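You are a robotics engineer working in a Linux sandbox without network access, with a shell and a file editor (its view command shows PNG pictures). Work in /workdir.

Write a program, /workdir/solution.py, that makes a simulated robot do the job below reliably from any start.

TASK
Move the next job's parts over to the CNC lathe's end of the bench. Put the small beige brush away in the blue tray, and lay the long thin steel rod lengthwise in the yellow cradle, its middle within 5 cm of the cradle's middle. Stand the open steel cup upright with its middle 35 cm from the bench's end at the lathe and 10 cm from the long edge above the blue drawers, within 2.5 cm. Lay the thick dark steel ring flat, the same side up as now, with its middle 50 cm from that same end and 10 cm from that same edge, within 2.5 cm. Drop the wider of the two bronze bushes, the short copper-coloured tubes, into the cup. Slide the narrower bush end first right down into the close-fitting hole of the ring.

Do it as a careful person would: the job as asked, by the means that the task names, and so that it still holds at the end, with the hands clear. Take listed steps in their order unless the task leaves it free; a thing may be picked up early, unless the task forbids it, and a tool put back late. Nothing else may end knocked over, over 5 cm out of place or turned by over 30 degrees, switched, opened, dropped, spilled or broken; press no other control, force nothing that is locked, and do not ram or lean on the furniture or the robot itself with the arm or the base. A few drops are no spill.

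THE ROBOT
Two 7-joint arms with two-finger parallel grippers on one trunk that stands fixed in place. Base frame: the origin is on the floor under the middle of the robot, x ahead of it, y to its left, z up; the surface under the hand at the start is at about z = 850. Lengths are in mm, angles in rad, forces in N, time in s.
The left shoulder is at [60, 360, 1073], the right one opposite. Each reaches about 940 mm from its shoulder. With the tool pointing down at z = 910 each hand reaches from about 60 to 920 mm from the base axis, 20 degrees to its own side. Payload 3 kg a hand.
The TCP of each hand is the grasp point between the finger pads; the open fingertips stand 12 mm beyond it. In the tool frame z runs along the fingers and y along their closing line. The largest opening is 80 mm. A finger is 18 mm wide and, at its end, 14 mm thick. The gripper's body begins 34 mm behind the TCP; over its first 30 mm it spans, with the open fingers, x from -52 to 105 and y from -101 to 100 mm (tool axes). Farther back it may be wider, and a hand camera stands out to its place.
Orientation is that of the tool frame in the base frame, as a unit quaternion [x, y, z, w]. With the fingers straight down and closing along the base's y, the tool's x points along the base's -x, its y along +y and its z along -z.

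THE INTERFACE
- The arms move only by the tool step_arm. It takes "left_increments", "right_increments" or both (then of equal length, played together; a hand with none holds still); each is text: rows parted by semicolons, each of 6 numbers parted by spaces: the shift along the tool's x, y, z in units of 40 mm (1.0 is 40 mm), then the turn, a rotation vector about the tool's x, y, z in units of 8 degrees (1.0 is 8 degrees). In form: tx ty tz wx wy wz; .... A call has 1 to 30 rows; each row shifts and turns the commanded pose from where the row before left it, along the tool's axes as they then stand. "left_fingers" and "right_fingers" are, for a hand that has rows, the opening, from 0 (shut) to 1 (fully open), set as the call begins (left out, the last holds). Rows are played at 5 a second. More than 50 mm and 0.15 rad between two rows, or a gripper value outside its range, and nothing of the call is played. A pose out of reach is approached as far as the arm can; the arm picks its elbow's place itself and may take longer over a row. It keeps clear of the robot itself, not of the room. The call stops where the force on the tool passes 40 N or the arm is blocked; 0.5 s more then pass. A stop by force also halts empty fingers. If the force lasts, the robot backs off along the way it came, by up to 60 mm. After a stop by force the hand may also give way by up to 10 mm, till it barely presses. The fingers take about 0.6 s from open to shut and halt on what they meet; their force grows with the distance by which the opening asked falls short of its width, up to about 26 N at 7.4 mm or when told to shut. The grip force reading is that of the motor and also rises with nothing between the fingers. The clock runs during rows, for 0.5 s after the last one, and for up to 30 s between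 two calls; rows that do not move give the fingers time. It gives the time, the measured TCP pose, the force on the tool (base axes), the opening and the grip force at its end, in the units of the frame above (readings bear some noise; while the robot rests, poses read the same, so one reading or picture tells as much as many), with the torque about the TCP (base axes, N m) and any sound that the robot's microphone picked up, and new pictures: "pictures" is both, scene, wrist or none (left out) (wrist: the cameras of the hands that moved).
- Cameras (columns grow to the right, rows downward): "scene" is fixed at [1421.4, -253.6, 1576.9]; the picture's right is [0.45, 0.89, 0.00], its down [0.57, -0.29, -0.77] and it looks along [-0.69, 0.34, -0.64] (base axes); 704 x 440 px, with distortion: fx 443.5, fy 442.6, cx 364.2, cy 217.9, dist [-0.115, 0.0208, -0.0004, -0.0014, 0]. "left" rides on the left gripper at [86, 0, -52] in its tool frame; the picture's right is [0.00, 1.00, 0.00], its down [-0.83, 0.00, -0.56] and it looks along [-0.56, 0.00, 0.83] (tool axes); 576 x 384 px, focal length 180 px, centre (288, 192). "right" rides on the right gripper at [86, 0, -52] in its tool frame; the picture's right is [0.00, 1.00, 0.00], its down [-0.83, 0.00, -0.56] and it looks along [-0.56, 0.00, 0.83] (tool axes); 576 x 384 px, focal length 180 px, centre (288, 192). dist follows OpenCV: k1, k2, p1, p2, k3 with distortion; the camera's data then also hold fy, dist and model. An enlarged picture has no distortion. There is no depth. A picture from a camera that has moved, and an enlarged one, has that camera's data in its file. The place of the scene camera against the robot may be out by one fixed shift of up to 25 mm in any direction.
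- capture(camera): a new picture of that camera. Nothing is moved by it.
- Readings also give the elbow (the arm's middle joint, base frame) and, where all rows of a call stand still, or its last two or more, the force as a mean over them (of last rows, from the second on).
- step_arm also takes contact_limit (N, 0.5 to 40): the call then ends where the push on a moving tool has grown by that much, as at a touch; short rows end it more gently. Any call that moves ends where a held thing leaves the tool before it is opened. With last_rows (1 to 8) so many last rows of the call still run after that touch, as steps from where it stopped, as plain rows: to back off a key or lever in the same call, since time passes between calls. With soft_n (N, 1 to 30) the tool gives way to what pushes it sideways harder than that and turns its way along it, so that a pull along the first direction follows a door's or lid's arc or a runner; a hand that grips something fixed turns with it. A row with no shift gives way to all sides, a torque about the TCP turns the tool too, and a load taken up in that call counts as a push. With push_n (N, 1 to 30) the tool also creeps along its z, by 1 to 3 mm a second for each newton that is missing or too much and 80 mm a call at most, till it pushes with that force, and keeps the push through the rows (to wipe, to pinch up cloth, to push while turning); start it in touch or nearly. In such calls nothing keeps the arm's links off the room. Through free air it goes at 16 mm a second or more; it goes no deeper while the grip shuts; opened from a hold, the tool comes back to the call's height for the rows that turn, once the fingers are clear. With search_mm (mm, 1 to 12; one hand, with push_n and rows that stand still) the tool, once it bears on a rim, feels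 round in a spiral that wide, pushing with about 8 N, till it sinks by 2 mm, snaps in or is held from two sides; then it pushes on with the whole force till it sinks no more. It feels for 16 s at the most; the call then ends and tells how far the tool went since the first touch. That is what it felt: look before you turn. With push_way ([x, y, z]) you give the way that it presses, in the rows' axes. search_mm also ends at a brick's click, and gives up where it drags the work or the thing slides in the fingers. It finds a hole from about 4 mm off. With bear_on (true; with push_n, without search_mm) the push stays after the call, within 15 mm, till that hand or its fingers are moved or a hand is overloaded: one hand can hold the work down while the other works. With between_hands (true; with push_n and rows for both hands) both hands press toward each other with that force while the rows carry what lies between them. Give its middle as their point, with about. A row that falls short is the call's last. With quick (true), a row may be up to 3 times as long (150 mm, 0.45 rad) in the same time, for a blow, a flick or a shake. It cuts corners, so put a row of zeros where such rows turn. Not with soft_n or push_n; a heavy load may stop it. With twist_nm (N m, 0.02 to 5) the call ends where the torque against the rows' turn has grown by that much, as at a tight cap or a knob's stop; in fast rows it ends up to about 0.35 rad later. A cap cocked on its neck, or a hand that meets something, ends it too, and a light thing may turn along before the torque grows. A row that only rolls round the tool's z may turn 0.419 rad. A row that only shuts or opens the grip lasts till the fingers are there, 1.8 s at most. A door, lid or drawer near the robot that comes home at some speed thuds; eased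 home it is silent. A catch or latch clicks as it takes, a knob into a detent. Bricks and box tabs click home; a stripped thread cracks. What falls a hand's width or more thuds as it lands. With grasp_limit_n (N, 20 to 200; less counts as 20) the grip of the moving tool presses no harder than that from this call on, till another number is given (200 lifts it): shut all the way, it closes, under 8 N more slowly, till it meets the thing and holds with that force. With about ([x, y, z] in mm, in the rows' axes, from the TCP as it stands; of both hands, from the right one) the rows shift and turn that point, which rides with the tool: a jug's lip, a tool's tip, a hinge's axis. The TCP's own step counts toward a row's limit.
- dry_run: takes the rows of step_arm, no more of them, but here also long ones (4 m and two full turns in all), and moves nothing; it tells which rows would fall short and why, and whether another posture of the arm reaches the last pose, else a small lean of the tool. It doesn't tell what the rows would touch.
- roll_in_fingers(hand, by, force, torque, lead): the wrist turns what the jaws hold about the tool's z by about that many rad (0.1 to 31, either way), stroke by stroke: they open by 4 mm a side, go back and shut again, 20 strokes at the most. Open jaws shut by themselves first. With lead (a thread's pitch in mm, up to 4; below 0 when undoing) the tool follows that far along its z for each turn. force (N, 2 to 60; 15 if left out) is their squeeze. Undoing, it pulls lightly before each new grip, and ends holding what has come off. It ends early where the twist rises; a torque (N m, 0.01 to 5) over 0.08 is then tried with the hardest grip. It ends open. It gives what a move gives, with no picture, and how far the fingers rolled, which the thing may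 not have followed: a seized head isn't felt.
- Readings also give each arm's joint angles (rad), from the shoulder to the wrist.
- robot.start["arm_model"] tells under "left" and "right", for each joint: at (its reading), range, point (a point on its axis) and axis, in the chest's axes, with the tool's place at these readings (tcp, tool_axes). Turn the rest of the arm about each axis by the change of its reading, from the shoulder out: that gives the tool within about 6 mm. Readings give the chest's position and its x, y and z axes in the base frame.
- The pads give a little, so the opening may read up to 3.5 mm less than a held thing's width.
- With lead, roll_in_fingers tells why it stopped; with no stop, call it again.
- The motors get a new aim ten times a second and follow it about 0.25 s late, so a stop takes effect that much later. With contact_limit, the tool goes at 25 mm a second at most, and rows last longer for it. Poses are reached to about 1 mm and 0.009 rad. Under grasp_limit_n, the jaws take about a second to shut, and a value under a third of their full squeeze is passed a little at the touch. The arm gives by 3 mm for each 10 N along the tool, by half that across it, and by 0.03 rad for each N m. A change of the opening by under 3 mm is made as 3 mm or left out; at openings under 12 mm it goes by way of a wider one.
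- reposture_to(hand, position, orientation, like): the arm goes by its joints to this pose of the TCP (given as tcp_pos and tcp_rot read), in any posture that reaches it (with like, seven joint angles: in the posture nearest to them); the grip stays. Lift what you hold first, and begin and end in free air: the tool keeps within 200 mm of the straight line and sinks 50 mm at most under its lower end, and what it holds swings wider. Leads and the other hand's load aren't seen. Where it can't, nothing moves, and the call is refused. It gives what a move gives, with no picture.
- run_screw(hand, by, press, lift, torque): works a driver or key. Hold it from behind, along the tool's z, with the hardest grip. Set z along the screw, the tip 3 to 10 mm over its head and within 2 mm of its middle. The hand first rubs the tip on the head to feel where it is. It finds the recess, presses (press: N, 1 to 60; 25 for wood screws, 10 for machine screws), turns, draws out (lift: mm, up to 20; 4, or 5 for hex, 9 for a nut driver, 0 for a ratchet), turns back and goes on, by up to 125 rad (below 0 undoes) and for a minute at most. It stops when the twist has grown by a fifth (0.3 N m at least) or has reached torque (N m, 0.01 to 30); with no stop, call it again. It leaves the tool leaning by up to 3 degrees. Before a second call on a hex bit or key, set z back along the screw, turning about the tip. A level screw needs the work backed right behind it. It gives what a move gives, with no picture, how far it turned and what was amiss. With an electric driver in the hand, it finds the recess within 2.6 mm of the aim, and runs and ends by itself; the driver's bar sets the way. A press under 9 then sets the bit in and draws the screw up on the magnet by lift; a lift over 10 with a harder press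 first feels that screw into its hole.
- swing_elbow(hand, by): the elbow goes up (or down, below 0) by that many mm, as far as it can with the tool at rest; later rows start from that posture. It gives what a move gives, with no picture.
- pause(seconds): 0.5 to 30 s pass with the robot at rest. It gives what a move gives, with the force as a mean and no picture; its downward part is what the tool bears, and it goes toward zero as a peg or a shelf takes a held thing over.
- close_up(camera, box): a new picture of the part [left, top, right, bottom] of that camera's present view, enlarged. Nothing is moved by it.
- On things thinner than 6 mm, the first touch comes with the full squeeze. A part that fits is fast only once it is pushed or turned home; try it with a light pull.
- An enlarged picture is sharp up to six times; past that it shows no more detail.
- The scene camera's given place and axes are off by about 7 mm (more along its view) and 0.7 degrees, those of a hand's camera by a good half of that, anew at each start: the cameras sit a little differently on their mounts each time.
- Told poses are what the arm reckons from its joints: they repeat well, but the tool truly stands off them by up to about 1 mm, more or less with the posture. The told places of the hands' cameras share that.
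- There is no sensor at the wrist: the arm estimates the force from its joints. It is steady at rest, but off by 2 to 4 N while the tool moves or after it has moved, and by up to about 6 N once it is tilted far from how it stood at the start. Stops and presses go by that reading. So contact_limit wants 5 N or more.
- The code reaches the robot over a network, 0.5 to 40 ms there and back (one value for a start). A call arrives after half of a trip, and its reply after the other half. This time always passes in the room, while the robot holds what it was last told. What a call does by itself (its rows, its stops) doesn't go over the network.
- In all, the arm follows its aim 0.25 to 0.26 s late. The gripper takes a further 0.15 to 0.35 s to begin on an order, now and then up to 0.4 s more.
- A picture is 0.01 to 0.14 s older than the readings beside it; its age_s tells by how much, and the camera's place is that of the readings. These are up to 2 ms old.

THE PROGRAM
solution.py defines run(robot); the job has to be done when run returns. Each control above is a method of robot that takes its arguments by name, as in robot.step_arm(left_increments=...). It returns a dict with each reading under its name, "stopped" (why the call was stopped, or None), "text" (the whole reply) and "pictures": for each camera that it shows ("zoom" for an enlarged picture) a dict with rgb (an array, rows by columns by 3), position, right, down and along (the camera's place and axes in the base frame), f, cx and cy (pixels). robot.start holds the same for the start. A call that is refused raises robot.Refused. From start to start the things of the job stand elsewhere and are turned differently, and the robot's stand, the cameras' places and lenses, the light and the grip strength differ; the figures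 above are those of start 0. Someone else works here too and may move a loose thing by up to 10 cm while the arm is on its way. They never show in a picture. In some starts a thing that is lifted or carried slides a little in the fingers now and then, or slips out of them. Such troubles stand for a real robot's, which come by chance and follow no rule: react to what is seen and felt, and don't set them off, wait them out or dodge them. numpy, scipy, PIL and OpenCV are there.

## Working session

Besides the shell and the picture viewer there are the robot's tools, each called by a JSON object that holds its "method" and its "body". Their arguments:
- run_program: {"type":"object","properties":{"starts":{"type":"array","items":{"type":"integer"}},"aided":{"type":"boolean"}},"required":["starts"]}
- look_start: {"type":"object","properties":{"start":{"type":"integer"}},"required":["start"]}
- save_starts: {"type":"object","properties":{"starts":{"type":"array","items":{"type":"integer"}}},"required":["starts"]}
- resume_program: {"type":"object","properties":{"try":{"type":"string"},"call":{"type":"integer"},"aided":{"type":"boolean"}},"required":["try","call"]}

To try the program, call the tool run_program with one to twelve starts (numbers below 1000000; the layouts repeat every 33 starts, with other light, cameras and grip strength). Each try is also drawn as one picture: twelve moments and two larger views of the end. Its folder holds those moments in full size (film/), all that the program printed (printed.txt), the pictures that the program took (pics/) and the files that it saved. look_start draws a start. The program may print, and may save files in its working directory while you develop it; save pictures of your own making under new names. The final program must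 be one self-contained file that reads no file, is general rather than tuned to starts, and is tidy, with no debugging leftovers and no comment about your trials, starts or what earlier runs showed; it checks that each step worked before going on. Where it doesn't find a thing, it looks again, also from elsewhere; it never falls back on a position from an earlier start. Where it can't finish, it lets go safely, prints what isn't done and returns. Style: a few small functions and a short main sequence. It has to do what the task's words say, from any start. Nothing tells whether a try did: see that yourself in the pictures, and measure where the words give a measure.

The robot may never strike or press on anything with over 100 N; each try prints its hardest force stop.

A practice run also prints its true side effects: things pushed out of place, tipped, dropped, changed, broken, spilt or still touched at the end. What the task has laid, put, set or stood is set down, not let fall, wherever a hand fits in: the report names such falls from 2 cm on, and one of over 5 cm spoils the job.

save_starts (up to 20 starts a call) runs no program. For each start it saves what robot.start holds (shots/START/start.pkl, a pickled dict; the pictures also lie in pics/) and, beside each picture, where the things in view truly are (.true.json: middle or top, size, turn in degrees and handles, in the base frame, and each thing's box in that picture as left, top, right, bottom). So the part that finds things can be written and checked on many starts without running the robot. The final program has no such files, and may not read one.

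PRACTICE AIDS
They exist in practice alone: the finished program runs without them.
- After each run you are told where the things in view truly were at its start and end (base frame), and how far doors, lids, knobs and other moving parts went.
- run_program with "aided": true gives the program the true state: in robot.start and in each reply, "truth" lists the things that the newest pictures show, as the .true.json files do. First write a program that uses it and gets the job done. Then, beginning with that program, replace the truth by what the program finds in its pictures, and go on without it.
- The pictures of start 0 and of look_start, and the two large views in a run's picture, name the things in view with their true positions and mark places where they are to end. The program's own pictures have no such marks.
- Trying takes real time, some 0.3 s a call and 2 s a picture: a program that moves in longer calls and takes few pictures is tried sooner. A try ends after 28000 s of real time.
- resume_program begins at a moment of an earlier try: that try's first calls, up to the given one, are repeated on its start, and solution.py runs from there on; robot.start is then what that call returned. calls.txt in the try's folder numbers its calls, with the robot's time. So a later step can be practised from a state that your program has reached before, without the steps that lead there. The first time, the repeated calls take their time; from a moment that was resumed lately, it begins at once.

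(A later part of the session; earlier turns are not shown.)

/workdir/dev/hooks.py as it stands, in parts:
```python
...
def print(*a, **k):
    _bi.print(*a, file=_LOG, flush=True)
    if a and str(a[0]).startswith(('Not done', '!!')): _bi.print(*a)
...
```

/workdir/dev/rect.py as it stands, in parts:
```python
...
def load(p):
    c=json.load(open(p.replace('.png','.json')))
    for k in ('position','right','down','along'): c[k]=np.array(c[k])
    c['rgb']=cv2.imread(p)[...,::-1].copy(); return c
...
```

```bash
cd /workdir; ls dev; cat dev/p1_core.py dev/p2_things.py
```

```text
base.py
base2.py
hand.py
hooks.py
log.sh
m1.png
m2.png
mont.py
p1_core.py
p2_things.py
p3_truth.py
p4_job.py
plan_test.py
rect.py
tab.py
x_data.py
x_ins.py
"""Moves the next job's parts to the lathe's end of the bench.

Lengths are in mm, angles in rad. A pose is a 4 x 4 matrix in the base frame. A hand's pose is
that of its TCP with z up from the fingers and x away from its camera.
"""
from dataclasses import dataclass, field
from itertools import product

import cv2
import numpy as np
from scipy import ndimage
from scipy.optimize import least_squares
from scipy.spatial.transform import Rotation

BENCH = 850.0            # height of the bench top
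HOVER = 980.0            # height of an empty hand that travels
CARRY = 925.0            # height of a carried thing's foot
FLIP = np.array([-1.0, 1.0, -1.0])      # from a hand's axes to its tool's axes


class Trouble(Exception):
    """A step did not work."""


# ---------------------------------------------------------------- poses

def pose(x=0.0, y=0.0, z=0.0, yaw=0.0, lean_x=0.0, lean_y=0.0):
    """Poses turned by yaw, then leaned so that their lower end swings toward (lean_x, lean_y)."""
    x, y, z, yaw, lean_x, lean_y = np.broadcast_arrays(x, y, z, yaw, lean_x, lean_y)
    zero = np.zeros(x.size)
    turn = (Rotation.from_rotvec(np.c_[lean_y.ravel(), -lean_x.ravel(), zero])
            * Rotation.from_rotvec(np.c_[zero, zero, yaw.ravel()]))
    out = np.tile(np.eye(4), (x.size, 1, 1))
    out[:, :3, :3], out[:, :3, 3] = turn.as_matrix(), np.c_[x.ravel(), y.ravel(), z.ravel()]
    return out.reshape(x.shape + (4, 4))


def poses(*values):
    """The poses for all combinations of the given values."""
    return pose(*np.array(list(product(*map(np.atleast_1d, values))), float).T)


def numbers(p):
    """The six numbers that pose() takes."""
    swing = -p[..., :2, 2]
    size = np.linalg.norm(swing, axis=-1, keepdims=True)
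    lean = swing * np.arctan2(size, p[..., 2, 2:3]) / np.maximum(size, 1e-9)
    yaw = np.arctan2(p[..., 1, 0] - p[..., 0, 1], p[..., 0, 0] + p[..., 1, 1])
    return np.concatenate([p[..., :3, 3], yaw[..., None], lean], -1)


def apply(p, points):
    return points @ np.swapaxes(p[..., :3, :3], -1, -2) + p[..., None, :3, 3]


def raised(p, by):
    return pose(z=by) @ p


def apart(p, q):
    """The distance of two poses along the bench."""
    return np.linalg.norm(p[..., :2, 3] - q[..., :2, 3], axis=-1)


def wrap(angle):
    return (angle + np.pi) % (2 * np.pi) - np.pi


def grid(*values):
    return np.array(list(product(*map(np.atleast_1d, values))), float)


# ---------------------------------------------------------------- arms

class Arm:
    """One arm: its last readings, its reach and its moves."""
    STRETCH, WRIST_UP, WRIST_BACK = 719.0, 207.0, 88.0

    def __init__(self, robot, name):
        self.robot, self.name = robot, name
        self.side = 1 if name == "left" else -1
        self.shoulder = np.add(robot.start["chest position"], robot.start["arm_model"][name]["point"][0])
        self.rest = pose(470, self.side * 340, 1100)
        self.camera_error = np.zeros(6)
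        self.read(robot.start)

    def read(self, reply):
        self.pose = pose(*reply[self.name + "_tcp_pos"])
        self.pose[:3, :3] = Rotation.from_quat(reply[self.name + "_tcp_rot"]).as_matrix() * FLIP
        self.width = reply[self.name + "_grip_width"]

    def spare_reach(self, p):
        way = apply(p, np.array([[0, 0, self.WRIST_UP]]))[..., 0, :] - self.shoulder
        up = (way * p[..., :3, 2]).sum(-1)
        out = np.sqrt((way ** 2).sum(-1) - up ** 2)
        return self.STRETCH - np.hypot(out - self.WRIST_BACK, up)

    def wrist(self, p):
        """The yaw at the middle of the last joint's range, and how far the pose is turned from it."""
        n = numbers(p)
        middle = np.arctan2(n[..., 1] - self.shoulder[1], n[..., 0] - self.shoulder[0]) - self.side * np.pi / 4
        return middle, wrap(n[..., 3] - middle)

    def play(self, rows, opening=None, **options):
        options[self.name + "_increments"] = ";".join(" ".join(f"{v:.5f}" for v in row) for row in rows)
        if opening is not None:
            options[self.name + "_fingers"] = opening / 80
        reply = self.robot.step_arm(**options)
        self.read(reply)
        return not reply["stopped"]

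    def move(self, goal, step=48.0, **options):
        """Goes straight to a pose, easing in and out; tells whether it got there with no stop."""
        ends = np.array([self.pose, goal])
        first, last = np.c_[numbers(ends)[:, :3], sum(self.wrist(ends)), numbers(ends)[:, 4:]]
        way = last - first
        count = int(1.5 * max(np.linalg.norm(way[:3]) / step, np.linalg.norm(way[3:]) / 0.145)) + 2
        s = np.linspace(0, 1, count + 1)
        return self.follow(pose(*(first + np.outer(s * s * (3 - 2 * s), way)).T), **options)

    def follow(self, path, **options):
        steps = np.linalg.inv(path[:-1]) @ path[1:]
        turns = np.degrees(Rotation.from_matrix(steps[:, :3, :3]).as_rotvec())
        rows = np.c_[steps[:, :3, 3] * FLIP / 40, turns * FLIP / 8]
        return all(self.play(rows[i:i + 30], **options) for i in range(0, len(rows), 30))

    def rise(self, height, **options):
        by = height - self.pose[2, 3]
        return by < 3 or self.move(raised(self.pose, by), step=20, **options)

    def travel(self, goal, **options):
        """Takes the empty hand to a pose by a way over everything on the bench."""
        if not (self.rise(min(HOVER, goal[2, 3])) and self.move(goal, **options)):
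            raise Trouble(f"the {self.name} arm was stopped on its way")

    def grip(self, opening):
        return self.play(np.zeros((4, 6)), opening)

    def holds(self, thing):
        return abs(self.width - thing.width) < 5


def hand_points(opening):
    """Points on the underside of a hand with its fingers at this opening."""
    half = opening / 2
    finger = np.r_[grid([-9, 0, 9], [half, half + 7, half + 14], -12),
                   grid([-10, 10], half + 19, 13), grid([-10, 10], half + 24, 22)]
    body = np.r_[grid([-20, 0, 20], np.linspace(-101, 101, 21), 34), grid([-28, 28], np.linspace(-100, 100, 9), 95)]
    block = grid([29, 40, 52], [-17, 0, 17], 44)
    camera = np.r_[grid(-90, [-22, 0, 22], 46), grid([-106, -72, -50], [-22, 0, 22], 62)]
    return np.r_[finger, finger * [1, -1, 1], body, block, camera]


# ---------------------------------------------------------------- things

@dataclass(eq=False)
class Thing:
    """A thing on the bench. Its own origin is the middle of its foot, its own x its long way."""
    name: str
    blocks: list                    # what it takes up: x, y, half length, half width, rounding, height
    turns: int = 2                  # in how many turns about z it looks the same
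    floor: float = 0.0              # height of the floor on which it bears other things
    width: float = 0.0              # between the shut fingers
    opening: float = 0.0            # of the fingers that go round it
    grasps: list = field(default_factory=list)      # the hand's pose in the thing's frame, and its cost
    pose: np.ndarray = None

    def turned(self, p):
        """For each pose, all those that look the same."""
        return p[..., None, :, :] @ pose(yaw=np.arange(self.turns) * 2 * np.pi / self.turns)

    def footprint(self):
        _, _, a, b, rounding, _ = self.blocks[0]
        if rounding >= a:
            return circle(a, 0, 24)
        return grid(np.linspace(-a, a, int(a / 4)), [-b, 0, b], 0)


def circle(radius, z, count):
    angle = np.arange(count) * 2 * np.pi / count
    return np.c_[radius * np.cos(angle), radius * np.sin(angle), np.full(count, float(z))]


def grasps(along, across, height, leans, rolls=(0,), lean_cost=0.08):
    """Grasps with the middle of the pads at the given places, leaned by so many degrees."""
    found = []
    for x, y, lean, roll in grid(along, across, leans, rolls):
        hand = pose(x, y, height, 0, np.radians(lean), np.radians(roll)) @ pose(z=3.5)
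        lowest = apply(hand, hand_points(40))[:, 2].min()
        if lowest > -6:
            cost = lean_cost * abs(lean) + abs(roll) + ((x - np.mean(along)) / 30) ** 2
            found.append((raised(hand, max(0, 2 - lowest)), cost))
    return found


def round_thing(name, radius, height, **rest):
    return Thing(name, [(0, 0, radius, radius, radius, height)], turns=24, **rest)


def make_things():
    leans = (0, -8, 8, -16, 16)
    walls = [(0, s * 58.5, 85, 1.5, 0, 30) for s in (-1, 1)] + [(s * 83.5, 0, 1.5, 60, 0, 30) for s in (-1, 1)]
    wedges = [(a * 130, b * y, 20, half, 0, top) for a, b in product((-1, 1), repeat=2)
              for y, half, top in ((54, 31, 28), (64, 21, 45), (74, 11, 62))]
    return [
        Thing("cradle", [(0, 0, 150, 85, 0, 10)] + wedges, floor=10),
        Thing("tray", [(0, 0, 85, 60, 0, 4)] + walls, floor=4),
        Thing("brush", [(0, 0, 47.5, 18, 0, 34)], width=36, opening=56,
              grasps=grasps((-26, -13, 0, 13, 26), 0, 25, (0, -12, 12, -22, 22, 30, 38))),
        Thing("rod", [(0, 0, 150, 9, 0, 16)], turns=1, width=17, opening=40,
              grasps=[(g @ pose(yaw=yaw), cost) for g, cost in grasps(-28, 0, 8, (0, -14, 14), (0, -7, 7))
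                      for yaw in (0, np.pi)]),
        round_thing("cup", 35, 60, floor=8, width=70, opening=80, grasps=grasps(0, 0, 37, leans, lean_cost=0.5)),
        round_thing("ring", 40, 25, width=26, opening=39, grasps=grasps(0, (-26.6, 26.6), 16, leans, lean_cost=0.5)),
        round_thing("wide bush", 20, 35, width=39, opening=58, grasps=grasps(0, 0, 27, leans, lean_cost=0.5)),
        round_thing("narrow bush", 16, 35, width=31.5, opening=50, grasps=grasps(0, 0, 35.5, leans, lean_cost=3)),
    ]


# ---------------------------------------------------------------- planning

def clearance(points, things, floor):
    """For each set of points, how near it comes to those parts of the things that stand over a floor."""
    least = np.full(len(points), 60.0)
    points = points.astype(np.float32)
    middles = points[:, :, :2].mean(1)
    spread = np.linalg.norm(points[:, :, :2] - middles[:, None], axis=-1).max(initial=0)
    for thing in things:
        for x, y, a, b, rounding, height in thing.blocks:
            block = (thing.pose @ pose(x, y)).astype(np.float32)
            top = block[2, 3] + height
            near = np.linalg.norm(middles - block[:2, 3], axis=1) < spread + np.hypot(a, b) + 60
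            if top > floor + 1 and near.any():
                out = np.abs((points[near, :, :2] - block[:2, 3]) @ block[:2, :2]) - np.float32([a, b]) + rounding
                beside = np.hypot(*np.maximum(out, 0).transpose(2, 0, 1)) - rounding
                least[near] = np.minimum(least[near], np.maximum(beside, points[near, :, 2] - top).min(1))
    return least


def squeeze(room, least, ample):
    """A cost that grows as room gets short."""
    return np.where(room < least, np.inf, 10 * (np.maximum(ample - room, 0) / (ample - least)) ** 2)


def hover_over(hand):
    return raised(hand, np.maximum(HOVER - hand[..., 2, 3], 60))


def hand_costs(arm, thing, grasp, sites, others):
    """For each site of the thing, the best pose of a hand that has it in this grasp, and its cost."""
    hands = thing.turned(sites) @ grasp
    turn = arm.wrist(hands)[1]
    cost = (squeeze(np.minimum(arm.spare_reach(hands), arm.spare_reach(hover_over(hands)) + 4), 8, 40)
            + squeeze(2.86 - np.abs(turn), 0.15, 0.6) + 0.3 * np.abs(turn - arm.side * np.pi / 4))
    able = np.isfinite(cost)
    room = clearance(apply(hands[able], hand_points(thing.opening)), others, sites[:, 2, 3].min())
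    cost[able] += squeeze(room, 4, 22)
    best = np.arange(len(sites)), cost.argmin(1)
    return hands[best], cost[best]


def best_moves(arm, thing, fixed, fixed_costs, sites, others):
    """For each site, the best move of one arm between it and one of the fixed sites: cost, grasp, hand."""
    best = [(np.inf, None, None)] * len(sites)
    for grasp, grasp_cost in thing.grasps:
        hands, costs = hand_costs(arm, thing, grasp, fixed, others)
        i = (costs + fixed_costs).argmin()
        if np.isfinite(costs[i]):
            totals = grasp_cost + costs[i] + fixed_costs[i] + hand_costs(arm, thing, grasp, sites, others)[1]
            best = [old if old[0] <= total else (total, grasp, hands[i]) for old, total in zip(best, totals)]
    return best


def with_room(thing, sites, costs, others, least, ample):
    """Those sites that leave room round the thing, the best first, with their costs."""
    room = clearance(apply(sites, thing.footprint()), others, sites[:, 2, 3].min())
    costs = costs + squeeze(room, least, ample)
    order = np.argsort(costs)[:np.isfinite(costs).sum()]
    return sites[order], costs[order]


def free_sites(cell, thing):
    """Places on the bare bench between the arms."""
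    yaws = 0 if thing.turns > 2 else np.radians(np.arange(0, 360 // thing.turns, 15))
    sites = poses(cell.corner[0, 3] + np.arange(50, 280, 20), np.arange(-200, 201, 20), BENCH, yaws)
    costs = (sites[:, 1, 3] / 150) ** 2 + ((sites[:, 0, 3] - cell.corner[0, 3] - 120) / 100) ** 2
    far = np.max([np.linalg.norm(sites[:, :2, 3] - arm.shoulder[:2], axis=1) for arm in cell.arms], axis=0)
    sites, costs = with_room(thing, sites, costs + squeeze(820 - far, 0, 60), cell.others(thing), 8, 45)
    return sites[:250], costs[:250]


def plan(cell, thing, goals):
    """The next move of a thing: the arm, its grasp, its pose at the thing, and the sites to go to."""
    others, here = cell.others(thing), thing.pose[None]
    sites, costs = goals()
    if not len(sites):
        raise Trouble(f"there is no room for the {thing.name}")
    options = []
    for arm in cell.arms:
        moves = best_moves(arm, thing, here, np.zeros(1), sites, others)
        options += [(cost + extra, arm, grasp, hand, goals) for (cost, grasp, hand), extra in zip(moves, costs)]
    if min(option[0] for option in options) > RELAY_COST:
        spots, spot_costs = free_sites(cell, thing)
        if len(spots):
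            onward = np.min([[move[0] for move in best_moves(arm, thing, sites, costs, spots, others)]
                             for arm in cell.arms], axis=0) + spot_costs

            def relay():
                return with_room(thing, spots, onward, cell.others(thing), 8, 12)
            for arm in cell.arms:
                moves = best_moves(arm, thing, here, np.zeros(1), spots, others)
                options += [(cost + extra + RELAY_COST, arm, grasp, hand, relay)
                            for (cost, grasp, hand), extra in zip(moves, onward)]
    cost, *move = min(options, key=lambda option: option[0])
    if not np.isfinite(cost):
        raise Trouble(f"no hand can move the {thing.name}")
    return move


RELAY_COST = 10


def best_landing(cell, arm, thing, grasp, goals):
    """The pose in which the hand sets down what it holds."""
    sites, costs = goals()
    if len(sites):
        hands, hand_cost = hand_costs(arm, thing, grasp, sites, cell.others(thing))
        total = costs + hand_cost + 0.3 * np.abs(arm.wrist(hands)[1] - arm.wrist(arm.pose)[1])
        if np.isfinite(total.min()):
            return hands[total.argmin()]
    raise Trouble(f"the {thing.name} cannot be set down")
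```

```bash
cd /workdir; cat dev/p3_truth.py dev/p4_job.py dev/hooks.py; cat dev/rect.py dev/mont.py dev/log.sh; nproc; free -g
```

```text
NAMES = {"cradle": "yellow cradle", "tray": "bush tray", "brush": "small hand brush", "rod": "long drift", "cup": "steel housing",
         "ring": "ring gauge", "wide bush": "large bronze bush", "narrow bush": "small bronze bush"}


class Cell:
    def __init__(self, robot):
        self.robot = robot
        self.arms = self.left, self.right = Arm(robot, "left"), Arm(robot, "right")
        self.things = {thing.name: thing for thing in make_things()}
        self.update(robot.start)

    def others(self, thing):
        return [other for other in self.things.values() if other is not thing and other.pose is not None]

    def update(self, reply):
        T = {t['name']: t for t in reply['truth']}
        for n, thing in self.things.items():
            t = T.get(NAMES[n])
            if t:
                p = t.get('centre') or t['top']
                thing.pose = pose(p[0], p[1], t.get('foot_top_z', [850])[0], np.radians(t['yaw']))
                thing.tilt = t.get('tilt', 0)
        if 'bench front strip' in T:
            p = T['bench front strip']['top']
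            self.corner = pose(p[0] - 123, p[1] - 700, BENCH)

    def survey(self):
        for arm, ys in ((self.right, (-330, -80)), (self.left, (420, 200))):
            for y in ys:
                arm.travel(pose(630, y, 1090))
                self.look(arm)
            arm.travel(arm.rest)

    def look(self, arm, thing=None):
        reply = self.robot.capture(camera=arm.name)
        self.update(reply)

    def find(self, thing):
        self.update(self.robot.capture(camera='scene'))
        if thing.tilt > 10 and thing.name != "rod":
            raise Trouble(f'{thing.name} is tilted {thing.tilt}')

    def make_way(self, arm):
        for other in self.arms:
            if other is not arm and apart(other.pose, other.rest) > 20:
                other.travel(other.rest)


# ---------------------------------------------------------------- handling

def lower(arm, goal, step=4.0):
    """Goes down till it touches; gives how far it stays over the goal."""
    for _ in range(3):
        height = arm.pose[2, 3]
        if arm.move(goal, step, contact_limit=6) or height - arm.pose[2, 3] < 2:
            break
    return arm.pose[2, 3] - goal[2, 3]


def pick(cell, arm, thing, grasp, hand):
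    """Takes a thing and lifts it; tells whether it is in the hand."""
    cell.make_way(arm)
    arm.travel(hover_over(hand), opening=thing.opening)
    planned = thing.pose
    cell.look(arm, thing)
    if thing.pose is None or apart(thing.pose, planned) > 12:
        return False
    hand = thing.pose @ np.linalg.inv(planned) @ hand
    arm.move(raised(hand, 45), step=20, contact_limit=10)
    if lower(arm, hand, step=6) < 3:
        arm.grip(0)
        if arm.holds(thing):
            arm.rise(arm.pose[2, 3] + CARRY - thing.pose[2, 3])
            if arm.holds(thing):
                return True
    arm.grip(thing.opening)
    arm.rise(HOVER)
    return False


def carry(cell, arm, thing, grasp, goals):
    """Brings what the hand holds over its best site; gives the hand's pose there, or None if it is lost."""
    for _ in range(3):
        hand = best_landing(cell, arm, thing, grasp, goals)
        over = raised(hand, CARRY - (hand @ np.linalg.inv(grasp))[2, 3])
        if apart(over, arm.pose) < 3:
            break
        arm.move(over, step=25)
        if not arm.holds(thing):
            return None
        cell.look(arm)
    return hand


def let_go(arm, thing):
    arm.grip(min(thing.opening, arm.width + 12))
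    arm.rise(HOVER)


def set_down(cell, arm, thing, hand):
    arm.move(raised(hand, 25), step=15, contact_limit=10)
    gap = lower(arm, raised(hand, -3), step=3)
    print('   set down gap', round(gap - 3, 1))
    let_go(arm, thing)


def drop_in(cell, arm, thing, hand):
    lower(arm, raised(hand, -14))
    let_go(arm, thing)


def slide_in(cell, arm, thing, hand):
    arm.move(raised(hand, 15), step=15, contact_limit=10)
    arm.move(raised(hand, 6))
    hand = raised(hand, -25)
    gap = lower(arm, hand, step=2)
    print('   slide gap', round(gap, 1))
    if gap > 2:
        arm.play(np.zeros((5, 6)), push_n=8, search_mm=4)
        print('   after search', round(arm.pose[2, 3] - hand[2, 3], 1))
        arm.move(raised(arm.pose, 1.5))
    let_go(arm, thing)


def bring(cell, thing, goals, is_there, deliver=set_down):
    """Moves a thing, from hand to hand where it must, till it is seen to be where it belongs."""
    for _ in range(8):
        cell.find(thing)
        if is_there():
            return
        arm, grasp, hand, sites = plan(cell, thing, goals)
        print(thing.name, arm.name, sites.__name__, numbers(hand).round(2), numbers(grasp).round(2))
        if pick(cell, arm, thing, grasp, hand):
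            hand = carry(cell, arm, thing, grasp, sites)
            if hand is not None:
                print('   land', numbers(hand).round(2))
                (deliver if sites is goals else set_down)(cell, arm, thing, hand)
                cell.look(arm, thing)
            else:
                print('   LOST')
                cell.look(arm, thing)
        else:
            print('   no pick')
    raise Trouble(f"the {thing.name} is not in its place")


# ---------------------------------------------------------------- the job

def within(thing, frame):
    """The numbers of a thing's pose in another frame."""
    return numbers(np.linalg.inv(frame) @ thing.pose)


def brush_to_tray(cell):
    brush, tray = cell.things["brush"], cell.things["tray"]

    def goals():
        local = poses(np.arange(-54, 55, 9), np.arange(-32, 33, 8), tray.floor, np.radians(np.arange(0, 180, 12)))
        local = local[(np.abs(apply(local, brush.footprint())[..., :2]) < [82, 57]).all((1, 2))]
        return with_room(brush, tray.pose @ local, apart(local, pose()) / 50, cell.others(brush), 5, 14)

    def is_there():
        x, y, z = within(brush, tray.pose)[:3]
        return abs(x) < 66 and abs(y) < 42 and z < 12
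    bring(cell, brush, goals, is_there)


def rod_to_cradle(cell):
    rod, cradle = cell.things["rod"], cell.things["cradle"]

    def goals():
        along, roll = grid((0, 7, 14, 21), np.radians((0, -5, 5, -10, 10, -16, 16))).T
        local = pose(along, 0, cradle.floor + 8, 0, 0, roll) @ pose(z=-8)
        sites = np.concatenate(cradle.turned(cradle.pose)[:, None] @ local)
        return sites, np.tile(np.abs(along - 7) / 10 + 12 * np.abs(roll), 2)

    def is_there():
        x, y, z, yaw = within(rod, cradle.pose)[:4]
        return np.hypot(x, y) < 35 and abs(y) < 18 and abs(np.sin(yaw)) < 0.1
    bring(cell, rod, goals, is_there)


def stand_at(cell, thing, from_end, from_edge):
    site = cell.corner @ pose(from_edge, from_end)

    def goals():
        local = poses((-6, 0, 6), (-6, 0, 6))
        return with_room(thing, site @ local, apart(local, pose()), cell.others(thing), 3, 10)
    bring(cell, thing, goals, lambda: apart(thing.pose, site) < 14)


def bush_into(cell, bush, host, height, deliver):
    def goals():
        return pose(*host.pose[:2, 3], BENCH + height)[None], np.zeros(1)
    bring(cell, bush, goals, lambda: apart(bush.pose, host.pose) < 12 and bush.pose[2, 3] < BENCH + host.floor + 3, deliver)


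def run(robot):
    cell = Cell(robot)
    things = cell.things
    cell.survey()
    for step in (lambda: brush_to_tray(cell), lambda: rod_to_cradle(cell), lambda: stand_at(cell, things["cup"], 350, 100),
                 lambda: stand_at(cell, things["ring"], 500, 100),
                 lambda: bush_into(cell, things["wide bush"], things["cup"], 60, drop_in),
                 lambda: bush_into(cell, things["narrow bush"], things["ring"], 25, slide_in)):
        try:
            step()
        except Trouble as trouble:
            print("Not done:", trouble)
    for arm in cell.arms:
        arm.travel(arm.rest)

# ---- development harness
import pickle as _pk, time as _tm, builtins as _bi
_NAMES = {"yellow cradle": "cradle", "bush tray": "tray", "small hand brush": "brush", "long drift": "rod", "steel housing": "cup",
          "ring gauge": "ring", "large bronze bush": "wide bush", "small bronze bush": "narrow bush", "bench front strip": "strip"}
_LOG = open('log.txt', 'w')
np.set_printoptions(suppress=True, linewidth=200)
def print(*a, **k):
    _bi.print(*a, file=_LOG, flush=True)
    if a and str(a[0]).startswith(('Not done', '!!')): _bi.print(*a)
class _Spy:
    def __init__(s, robot):
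        s.r = robot; s.start = robot.start; s.Refused = robot.Refused; s.n = 0; s.meta = []; s.truth = {}; s.last = robot.start
        s.note(robot.start)
    def note(s, r):
        for t in r.get('truth', []):
            if t['name'] in _NAMES: s.truth[_NAMES[t['name']]] = {k: t[k] for k in t if k not in ('name', 'box')}
    def __getattr__(s, name):
        f = getattr(s.r, name)
        def g(**k):
            r = f(**k); s.n += 1; s.note(r)
            if 'left_tcp_pos' in r: s.last = r
            for c, p in r.get('pictures', {}).items():
                s.meta.append(dict(n=s.n, cam=k.get('camera', c), kind=c, truth=dict(s.truth), seen=[_NAMES.get(t['name']) for t in r.get('truth', [])],
                                   read={a: b for a, b in s.last.items() if a.endswith(('_pos', '_rot', '_width'))}))
            if r.get('stopped'):
                a = 'left' if 'left_increments' in k else 'right'
                print('      [%d] stop' % s.n, r[a + '_tcp_pos'], r[a + '_ft_force'], r[a + '_grip_width'], r['stopped'][:110])
            if name == 'step_arm':
                extra = [l for l in r['text'].split('\n') if 'sound' in l or 'heard' in l or 'thud' in l]
                if extra: print('      [%d]' % s.n, extra)
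            return r
        return g
_run = run
def run(robot):
    global SPY
    SPY = spy = _Spy(robot)
    t0 = _tm.time(); c0 = _tm.process_time()
    try:
        _run(spy)
    finally:
        if 'truth' in robot.start:
            spy.capture(camera='scene')
            print('END', {k: (v.get('centre') or v['top'], v['yaw'], v.get('tilt')) for k, v in spy.truth.items()})
        print('real', round(_tm.time() - t0), 'cpu', round(_tm.process_time() - c0))
        _pk.dump(spy.meta, open('meta.pkl', 'wb'))
import json,sys; sys.path.insert(0,'dev')
from base2 import *
def load(p):
    c=json.load(open(p.replace('.png','.json')))
    for k in ('position','right','down','along'): c[k]=np.array(c[k])
    c['rgb']=cv2.imread(p)[...,::-1].copy(); return c
def rect(c,x,y,z,s,W,H,st,gamma=0.7):
    u,v=np.meshgrid(np.arange(W),np.arange(H))
    P=np.stack([x+(v-H/2)/s,y+(u-W/2)/s,z+0.*u],-1)
    uv=project(c,P).astype(np.float32)
    im=cv2.remap(c['rgb'],uv[...,0],uv[...,1],cv2.INTER_CUBIC)[...,::-1].copy()
    im=(255*(im/255.)**gamma).astype(np.uint8); o=im.copy()
    for g in range(-200,201,st):
        a=int(W/2+g*s); b=int(H/2+g*s)
        cv2.line(o,(a,0),(a,H),(0,255,0),1); cv2.line(o,(0,b),(W,b),(0,255,0),1)
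    im=cv2.addWeighted(im,.8,o,.2,0)
    for g in range(-200,201,st):
        cv2.putText(im,str(g),(int(W/2+g*s),12),0,.35,(0,255,255)); cv2.putText(im,str(g),(0,int(H/2+g*s)),0,.35,(0,255,255))
    return im
if __name__=='__main__':
    P='runs/002_start0/pics/'
    a=rect(load(P+'003_zoom.png'),840,-150,860,2,720,440,20)
    b=rect(load(P+'003_zoom.png'),840,-150,912,2,720,440,20)
    c=rect(load(P+'012_zoom.png'),750,90,875,4.5,480,440,10)
    d=rect(load(P+'013_zoom.png'),707,175,885,8,480,440,5)
    e=rect(load(P+'016_zoom.png'),657,221,910,4.5,480,440,10)
    cv2.imwrite('dev/m1.png',np.vstack([np.hstack([a,b]),np.hstack([c,d,e])]))
import sys, cv2, numpy as np
def mont(files, cols, out, scale=1.0):
    ims=[cv2.imread(f) for f in files]
    ims=[cv2.resize(i,None,fx=scale,fy=scale,interpolation=cv2.INTER_AREA if scale<1 else cv2.INTER_CUBIC) for i in ims]
    h=max(i.shape[0] for i in ims); w=max(i.shape[1] for i in ims)
    rows=(len(ims)+cols-1)//cols
    M=np.zeros((rows*h,cols*w,3),np.uint8)
    for k,i in enumerate(ims):
        i=i.copy(); cv2.putText(i,'/'.join(files[k].split('/')[-3::2]),(4,14),0,0.45,(0,255,255),1)
        M[k//cols*h:k//cols*h+i.shape[0],k%cols*w:k%cols*w+i.shape[1]]=i
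    cv2.imwrite(out,M)
if __name__=='__main__':
    mont(sys.argv[4:],int(sys.argv[2]),sys.argv[1],float(sys.argv[3]))
#!/bin/bash
sed -e 's/stopped in row [0-9]* (\(.\)[a-z]* hand): /\1 /; s/the force on the tool changed by as much.*/touch/; s/; the commanded.*//' "$@" | cut -c1-${W:-200}
2
               total        used        free      shared  buff/cache   available
Mem:               3           0           3           0           0           3
Swap:              0           0           0
```

```bash
cd /workdir; cat dev/x_ins.py | head -90; ls runs/008_start35/pics; python3 - <<'E'
import pickle
m=pickle.load(open('runs/008_start35/meta.pkl','rb'))
print(len(m)); print(m[0])
E
python3 dev/mont.py dev/m1.png 3 0.9 $(ls runs/008_start35/pics/*.png | sed -n 4,15p)
```

```text
def tilted(arm, grasp, mouth, kind):
    def at(shift, depth, a):
        return mouth @ pose(0, 16 + np.asarray(shift), -np.asarray(depth)) @ pose(lean_y=-np.radians(a)) @ pose(0, -16, 0) @ grasp
    A = int(kind[1:])
    arm.move(at(-3, -5, A), step=15)
    lower(arm, at(-3, 8, A), step=2.5)
    here = np.linalg.inv(mouth) @ arm.pose @ np.linalg.inv(grasp) @ pose(0, 16, 0)
    d0 = -here[2, 3]
    k = np.arange(25)
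    shift = np.interp(k, [0, 7, 21, 24], [-3, 1.5, 4, 4]); ang = np.interp(k, [0, 7, 21, 24], [A, A, 0, 0])
    if kind[0] == 'P':
        path = at(shift, np.interp(k, [0, 7, 18, 24], [d0, d0 + 1.5, d0 + 2.5, d0 + 6]), ang)
        arm.follow(path)
    else:
        path = at(shift, d0 + 0 * k, ang)
        arm.follow(path, push_n=5)
    d1 = -(np.linalg.inv(mouth) @ arm.pose @ np.linalg.inv(grasp))[2, 3]
    print('     F', round(d0, 1), round(d1, 1), SPY.last[arm.name+'_ft_force'])
    return raised(arm.pose, d1 - 15), (round(d0, 1), round(d1, 1))

def run(robot):
    cell = Cell(robot); bush, ring = cell.things['narrow bush'], cell.things['ring']
    bush.grasps = grasps(0, 0, 26.5, (0,))
    rng = np.random.default_rng(int(robot.start['left_tcp_pos'][0]))
    def goals(): return pose(*ring.pose[:2, 3], BENCH + 25)[None], np.zeros(1)
    cell.find(ring); held = False
    for trial in range(12):
        for k in range(4):
            if held: break
            cell.find(bush)
            arm, grasp, hand, sites = plan(cell, bush, goals)
            held = pick(cell, arm, bush, grasp, hand)
            if held:
                hand = carry(cell, arm, bush, grasp, goals); held = hand is not None
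        yaw = numbers(hand)[3]
        cell.update({'truth': robot.pause(seconds=0.5)['truth']})
        r0 = ring.pose.copy(); e = rng.normal(size=2) * 1.0
        mouth = pose(*(ring.pose[:2, 3] + e), BENCH + 25, yaw)
        kind = ['P12', 'F12', 'P18', 'F18'][trial % 4]
        t0 = SPY.last['t']; note = ''
        if True:
            deep, note = tilted(arm, grasp, mouth, kind)
            gap = lower(arm, deep, step=3) if arm.pose[2,3] > deep[2,3] + 1 else arm.pose[2,3] - deep[2,3]
        else:
            arm.move(raised(mouth @ grasp, 5), step=15)
            deep = raised(mouth @ grasp, -15)
            gap = lower(arm, deep, step=2)
            if gap > 5:
                arm.play(np.zeros((5, 6)), push_n=8 if kind == 'search3' else 12, search_mm=int(kind[-1]))
                note = [l[-90:] for l in SPY.last['text'].split('\n') if 'first touch' in l or 'gave up' in l or 'felt' in l], SPY.last['text'].split('\n')[-1][:100]
                gap = arm.pose[2, 3] - deep[2, 3]
        cell.update({'truth': robot.pause(seconds=0.5)['truth']})
        print('!!', arm.name[0], kind, e.round(1), 'gap %.1f' % gap, 'w', arm.width, 'tilt', bush.tilt, 'ring moved', (ring.pose - r0)[:2, 3], 'dt %.0f' % (SPY.last['t'] - t0), *note)
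        arm.move(raised(arm.pose, 8 + 15 - min(gap, 15)), step=6)
        cell.update({'truth': robot.pause(seconds=0.5)['truth']})
        if bush.tilt > 2 or not arm.holds(bush):
            print('!! regrasp; tilt', bush.tilt, arm.width)
            if arm.holds(bush):
                sp = free_sites(cell, bush); arm.rise(960)
                h = carry(cell, arm, bush, grasp, lambda: sp); set_down(cell, arm, bush, h)
            held = False
000_left.json
000_left.png
000_right.json
000_right.png
000_scene.json
000_scene.png
002_left.json
002_left.png
004_right.json
004_right.png
007_right.json
007_right.png
009_right.json
009_right.png
012_right.json
012_right.png
014_right.json
014_right.png
017_right.json
017_right.png
021_left.json
021_left.png
023_left.json
023_left.png
026_left.json
026_left.png
028_left.json
028_left.png
031_left.json
031_left.png
033_left.json
033_left.png
034_zoom.json
034_zoom.png
036_left.json
036_left.png
037_zoom.json
037_zoom.png
040_left.json
040_left.png
041_scene.json
041_scene.png
18
{'n': 2, 'cam': 'left', 'kind': 'left', 'truth': {'brush': {'centre': [790.0, -200.0, 877.0], 'size': [95.0, 36.0, 34.0], 'yaw': 0.0, 'tilt': 0, 'foot_top_z': [860.0, 894.0]}, 'tray': {'top': [944.0, 248.0, 854.0], 'size': [164.0, 114.0], 'yaw': 63.0}, 'rod': {'centre': [611.0, 341.0, 858.0], 'size': [300.0, 18.0, 16.0], 'yaw': -176.0, 'tilt': 0, 'foot_top_z': [850.0, 866.0]}, 'cup': {'centre': [566.0, -122.0, 880.0], 'size': [70.0, 70.0, 60.0], 'yaw': -139.0, 'tilt': 0, 'foot_top_z': [850.0, 910.0]}, 'strip': {'top': [645.0, 100.0, 850.0], 'size': [1360.0, 240.0], 'yaw': -90.0}, 'ring': {'centre': [700.0, 40.0, 862.0], 'size': [80.0, 80.0, 25.0], 'yaw': -90.0, 'tilt': 0, 'foot_top_z': [850.0, 875.0]}, 'wide bush': {'centre': [655.0, 133.0, 867.0], 'size':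 [40.0, 38.0, 35.0], 'yaw': 90.0, 'tilt': 0, 'foot_top_z': [850.0, 885.0]}, 'narrow bush': {'centre': [598.0, 291.0, 867.0], 'size': [32.0, 30.0, 35.0], 'yaw': -95.0, 'tilt': 0, 'foot_top_z': [850.0, 885.0]}, 'cradle': {'centre': [790.0, -200.0, 881.0], 'size': [300.0, 170.0, 62.0], 'yaw': -90.0, 'tilt': 0, 'foot_top_z': [850.0, 912.0]}}, 'seen': ['brush', 'tray', 'rod', None, 'cup', 'strip', 'ring', 'wide bush', 'narrow bush', None, None, None, None, 'cradle', None, None], 'read': {'left_tcp_pos': [630.0, 420.8, 1090.0], 'left_tcp_rot': [0.0, 1.0, 0.0, -0.001], 'left_grip_width': 80.0, 'right_tcp_pos': [619.3, -227.5, 1206.7], 'right_tcp_rot': [0.0, 1.0, 0.0, 0.0], 'right_grip_width': 80.0}}
```

View /workdir/dev/m1.png

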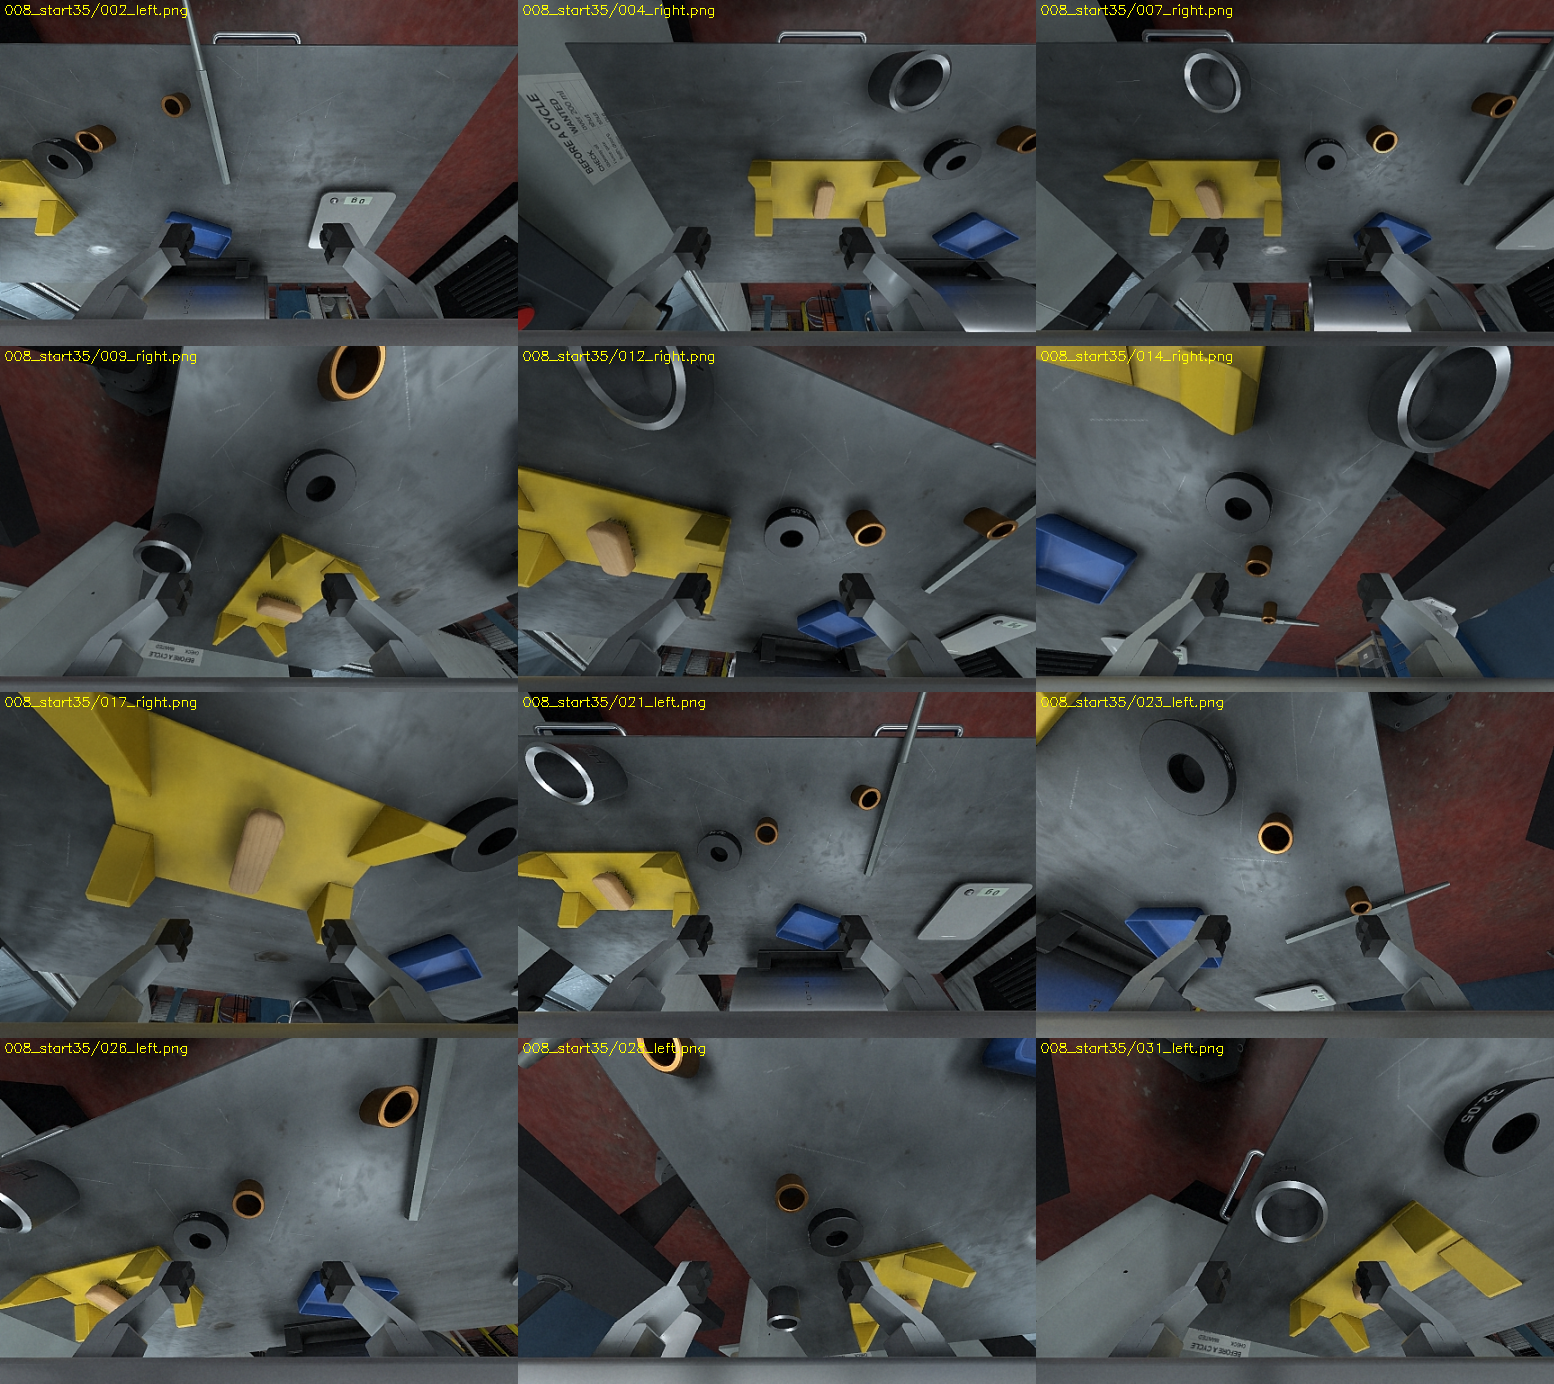

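```bash
cd /workdir; python3 dev/mont.py dev/m1.png 3 0.9 $(for s in 35 37 38 39 40 41 42 44 47 48 49 51; do ls runs/008_start$s/pics/*_left.png | sed -n 3p; done); python3 dev/mont.py dev/m2.png 3 0.9 $(for s in 35 37 38 39 40 41 42 44 47 48 49 51; do ls runs/008_start$s/pics/*_right.png | sed -n 2p; done); cat runs/008_start35/pics/002_left.json
```

```text
{"position": [543.4, 420.5, 1140.6], "right": [0.0006, 1.0, -0.0014], "down": [0.8276, 0.0002, 0.5612], "along": [0.5612, -0.0014, -0.8276], "f": 179.6, "cx": 288.0, "cy": 192.0, "age_s": 0.049}
```

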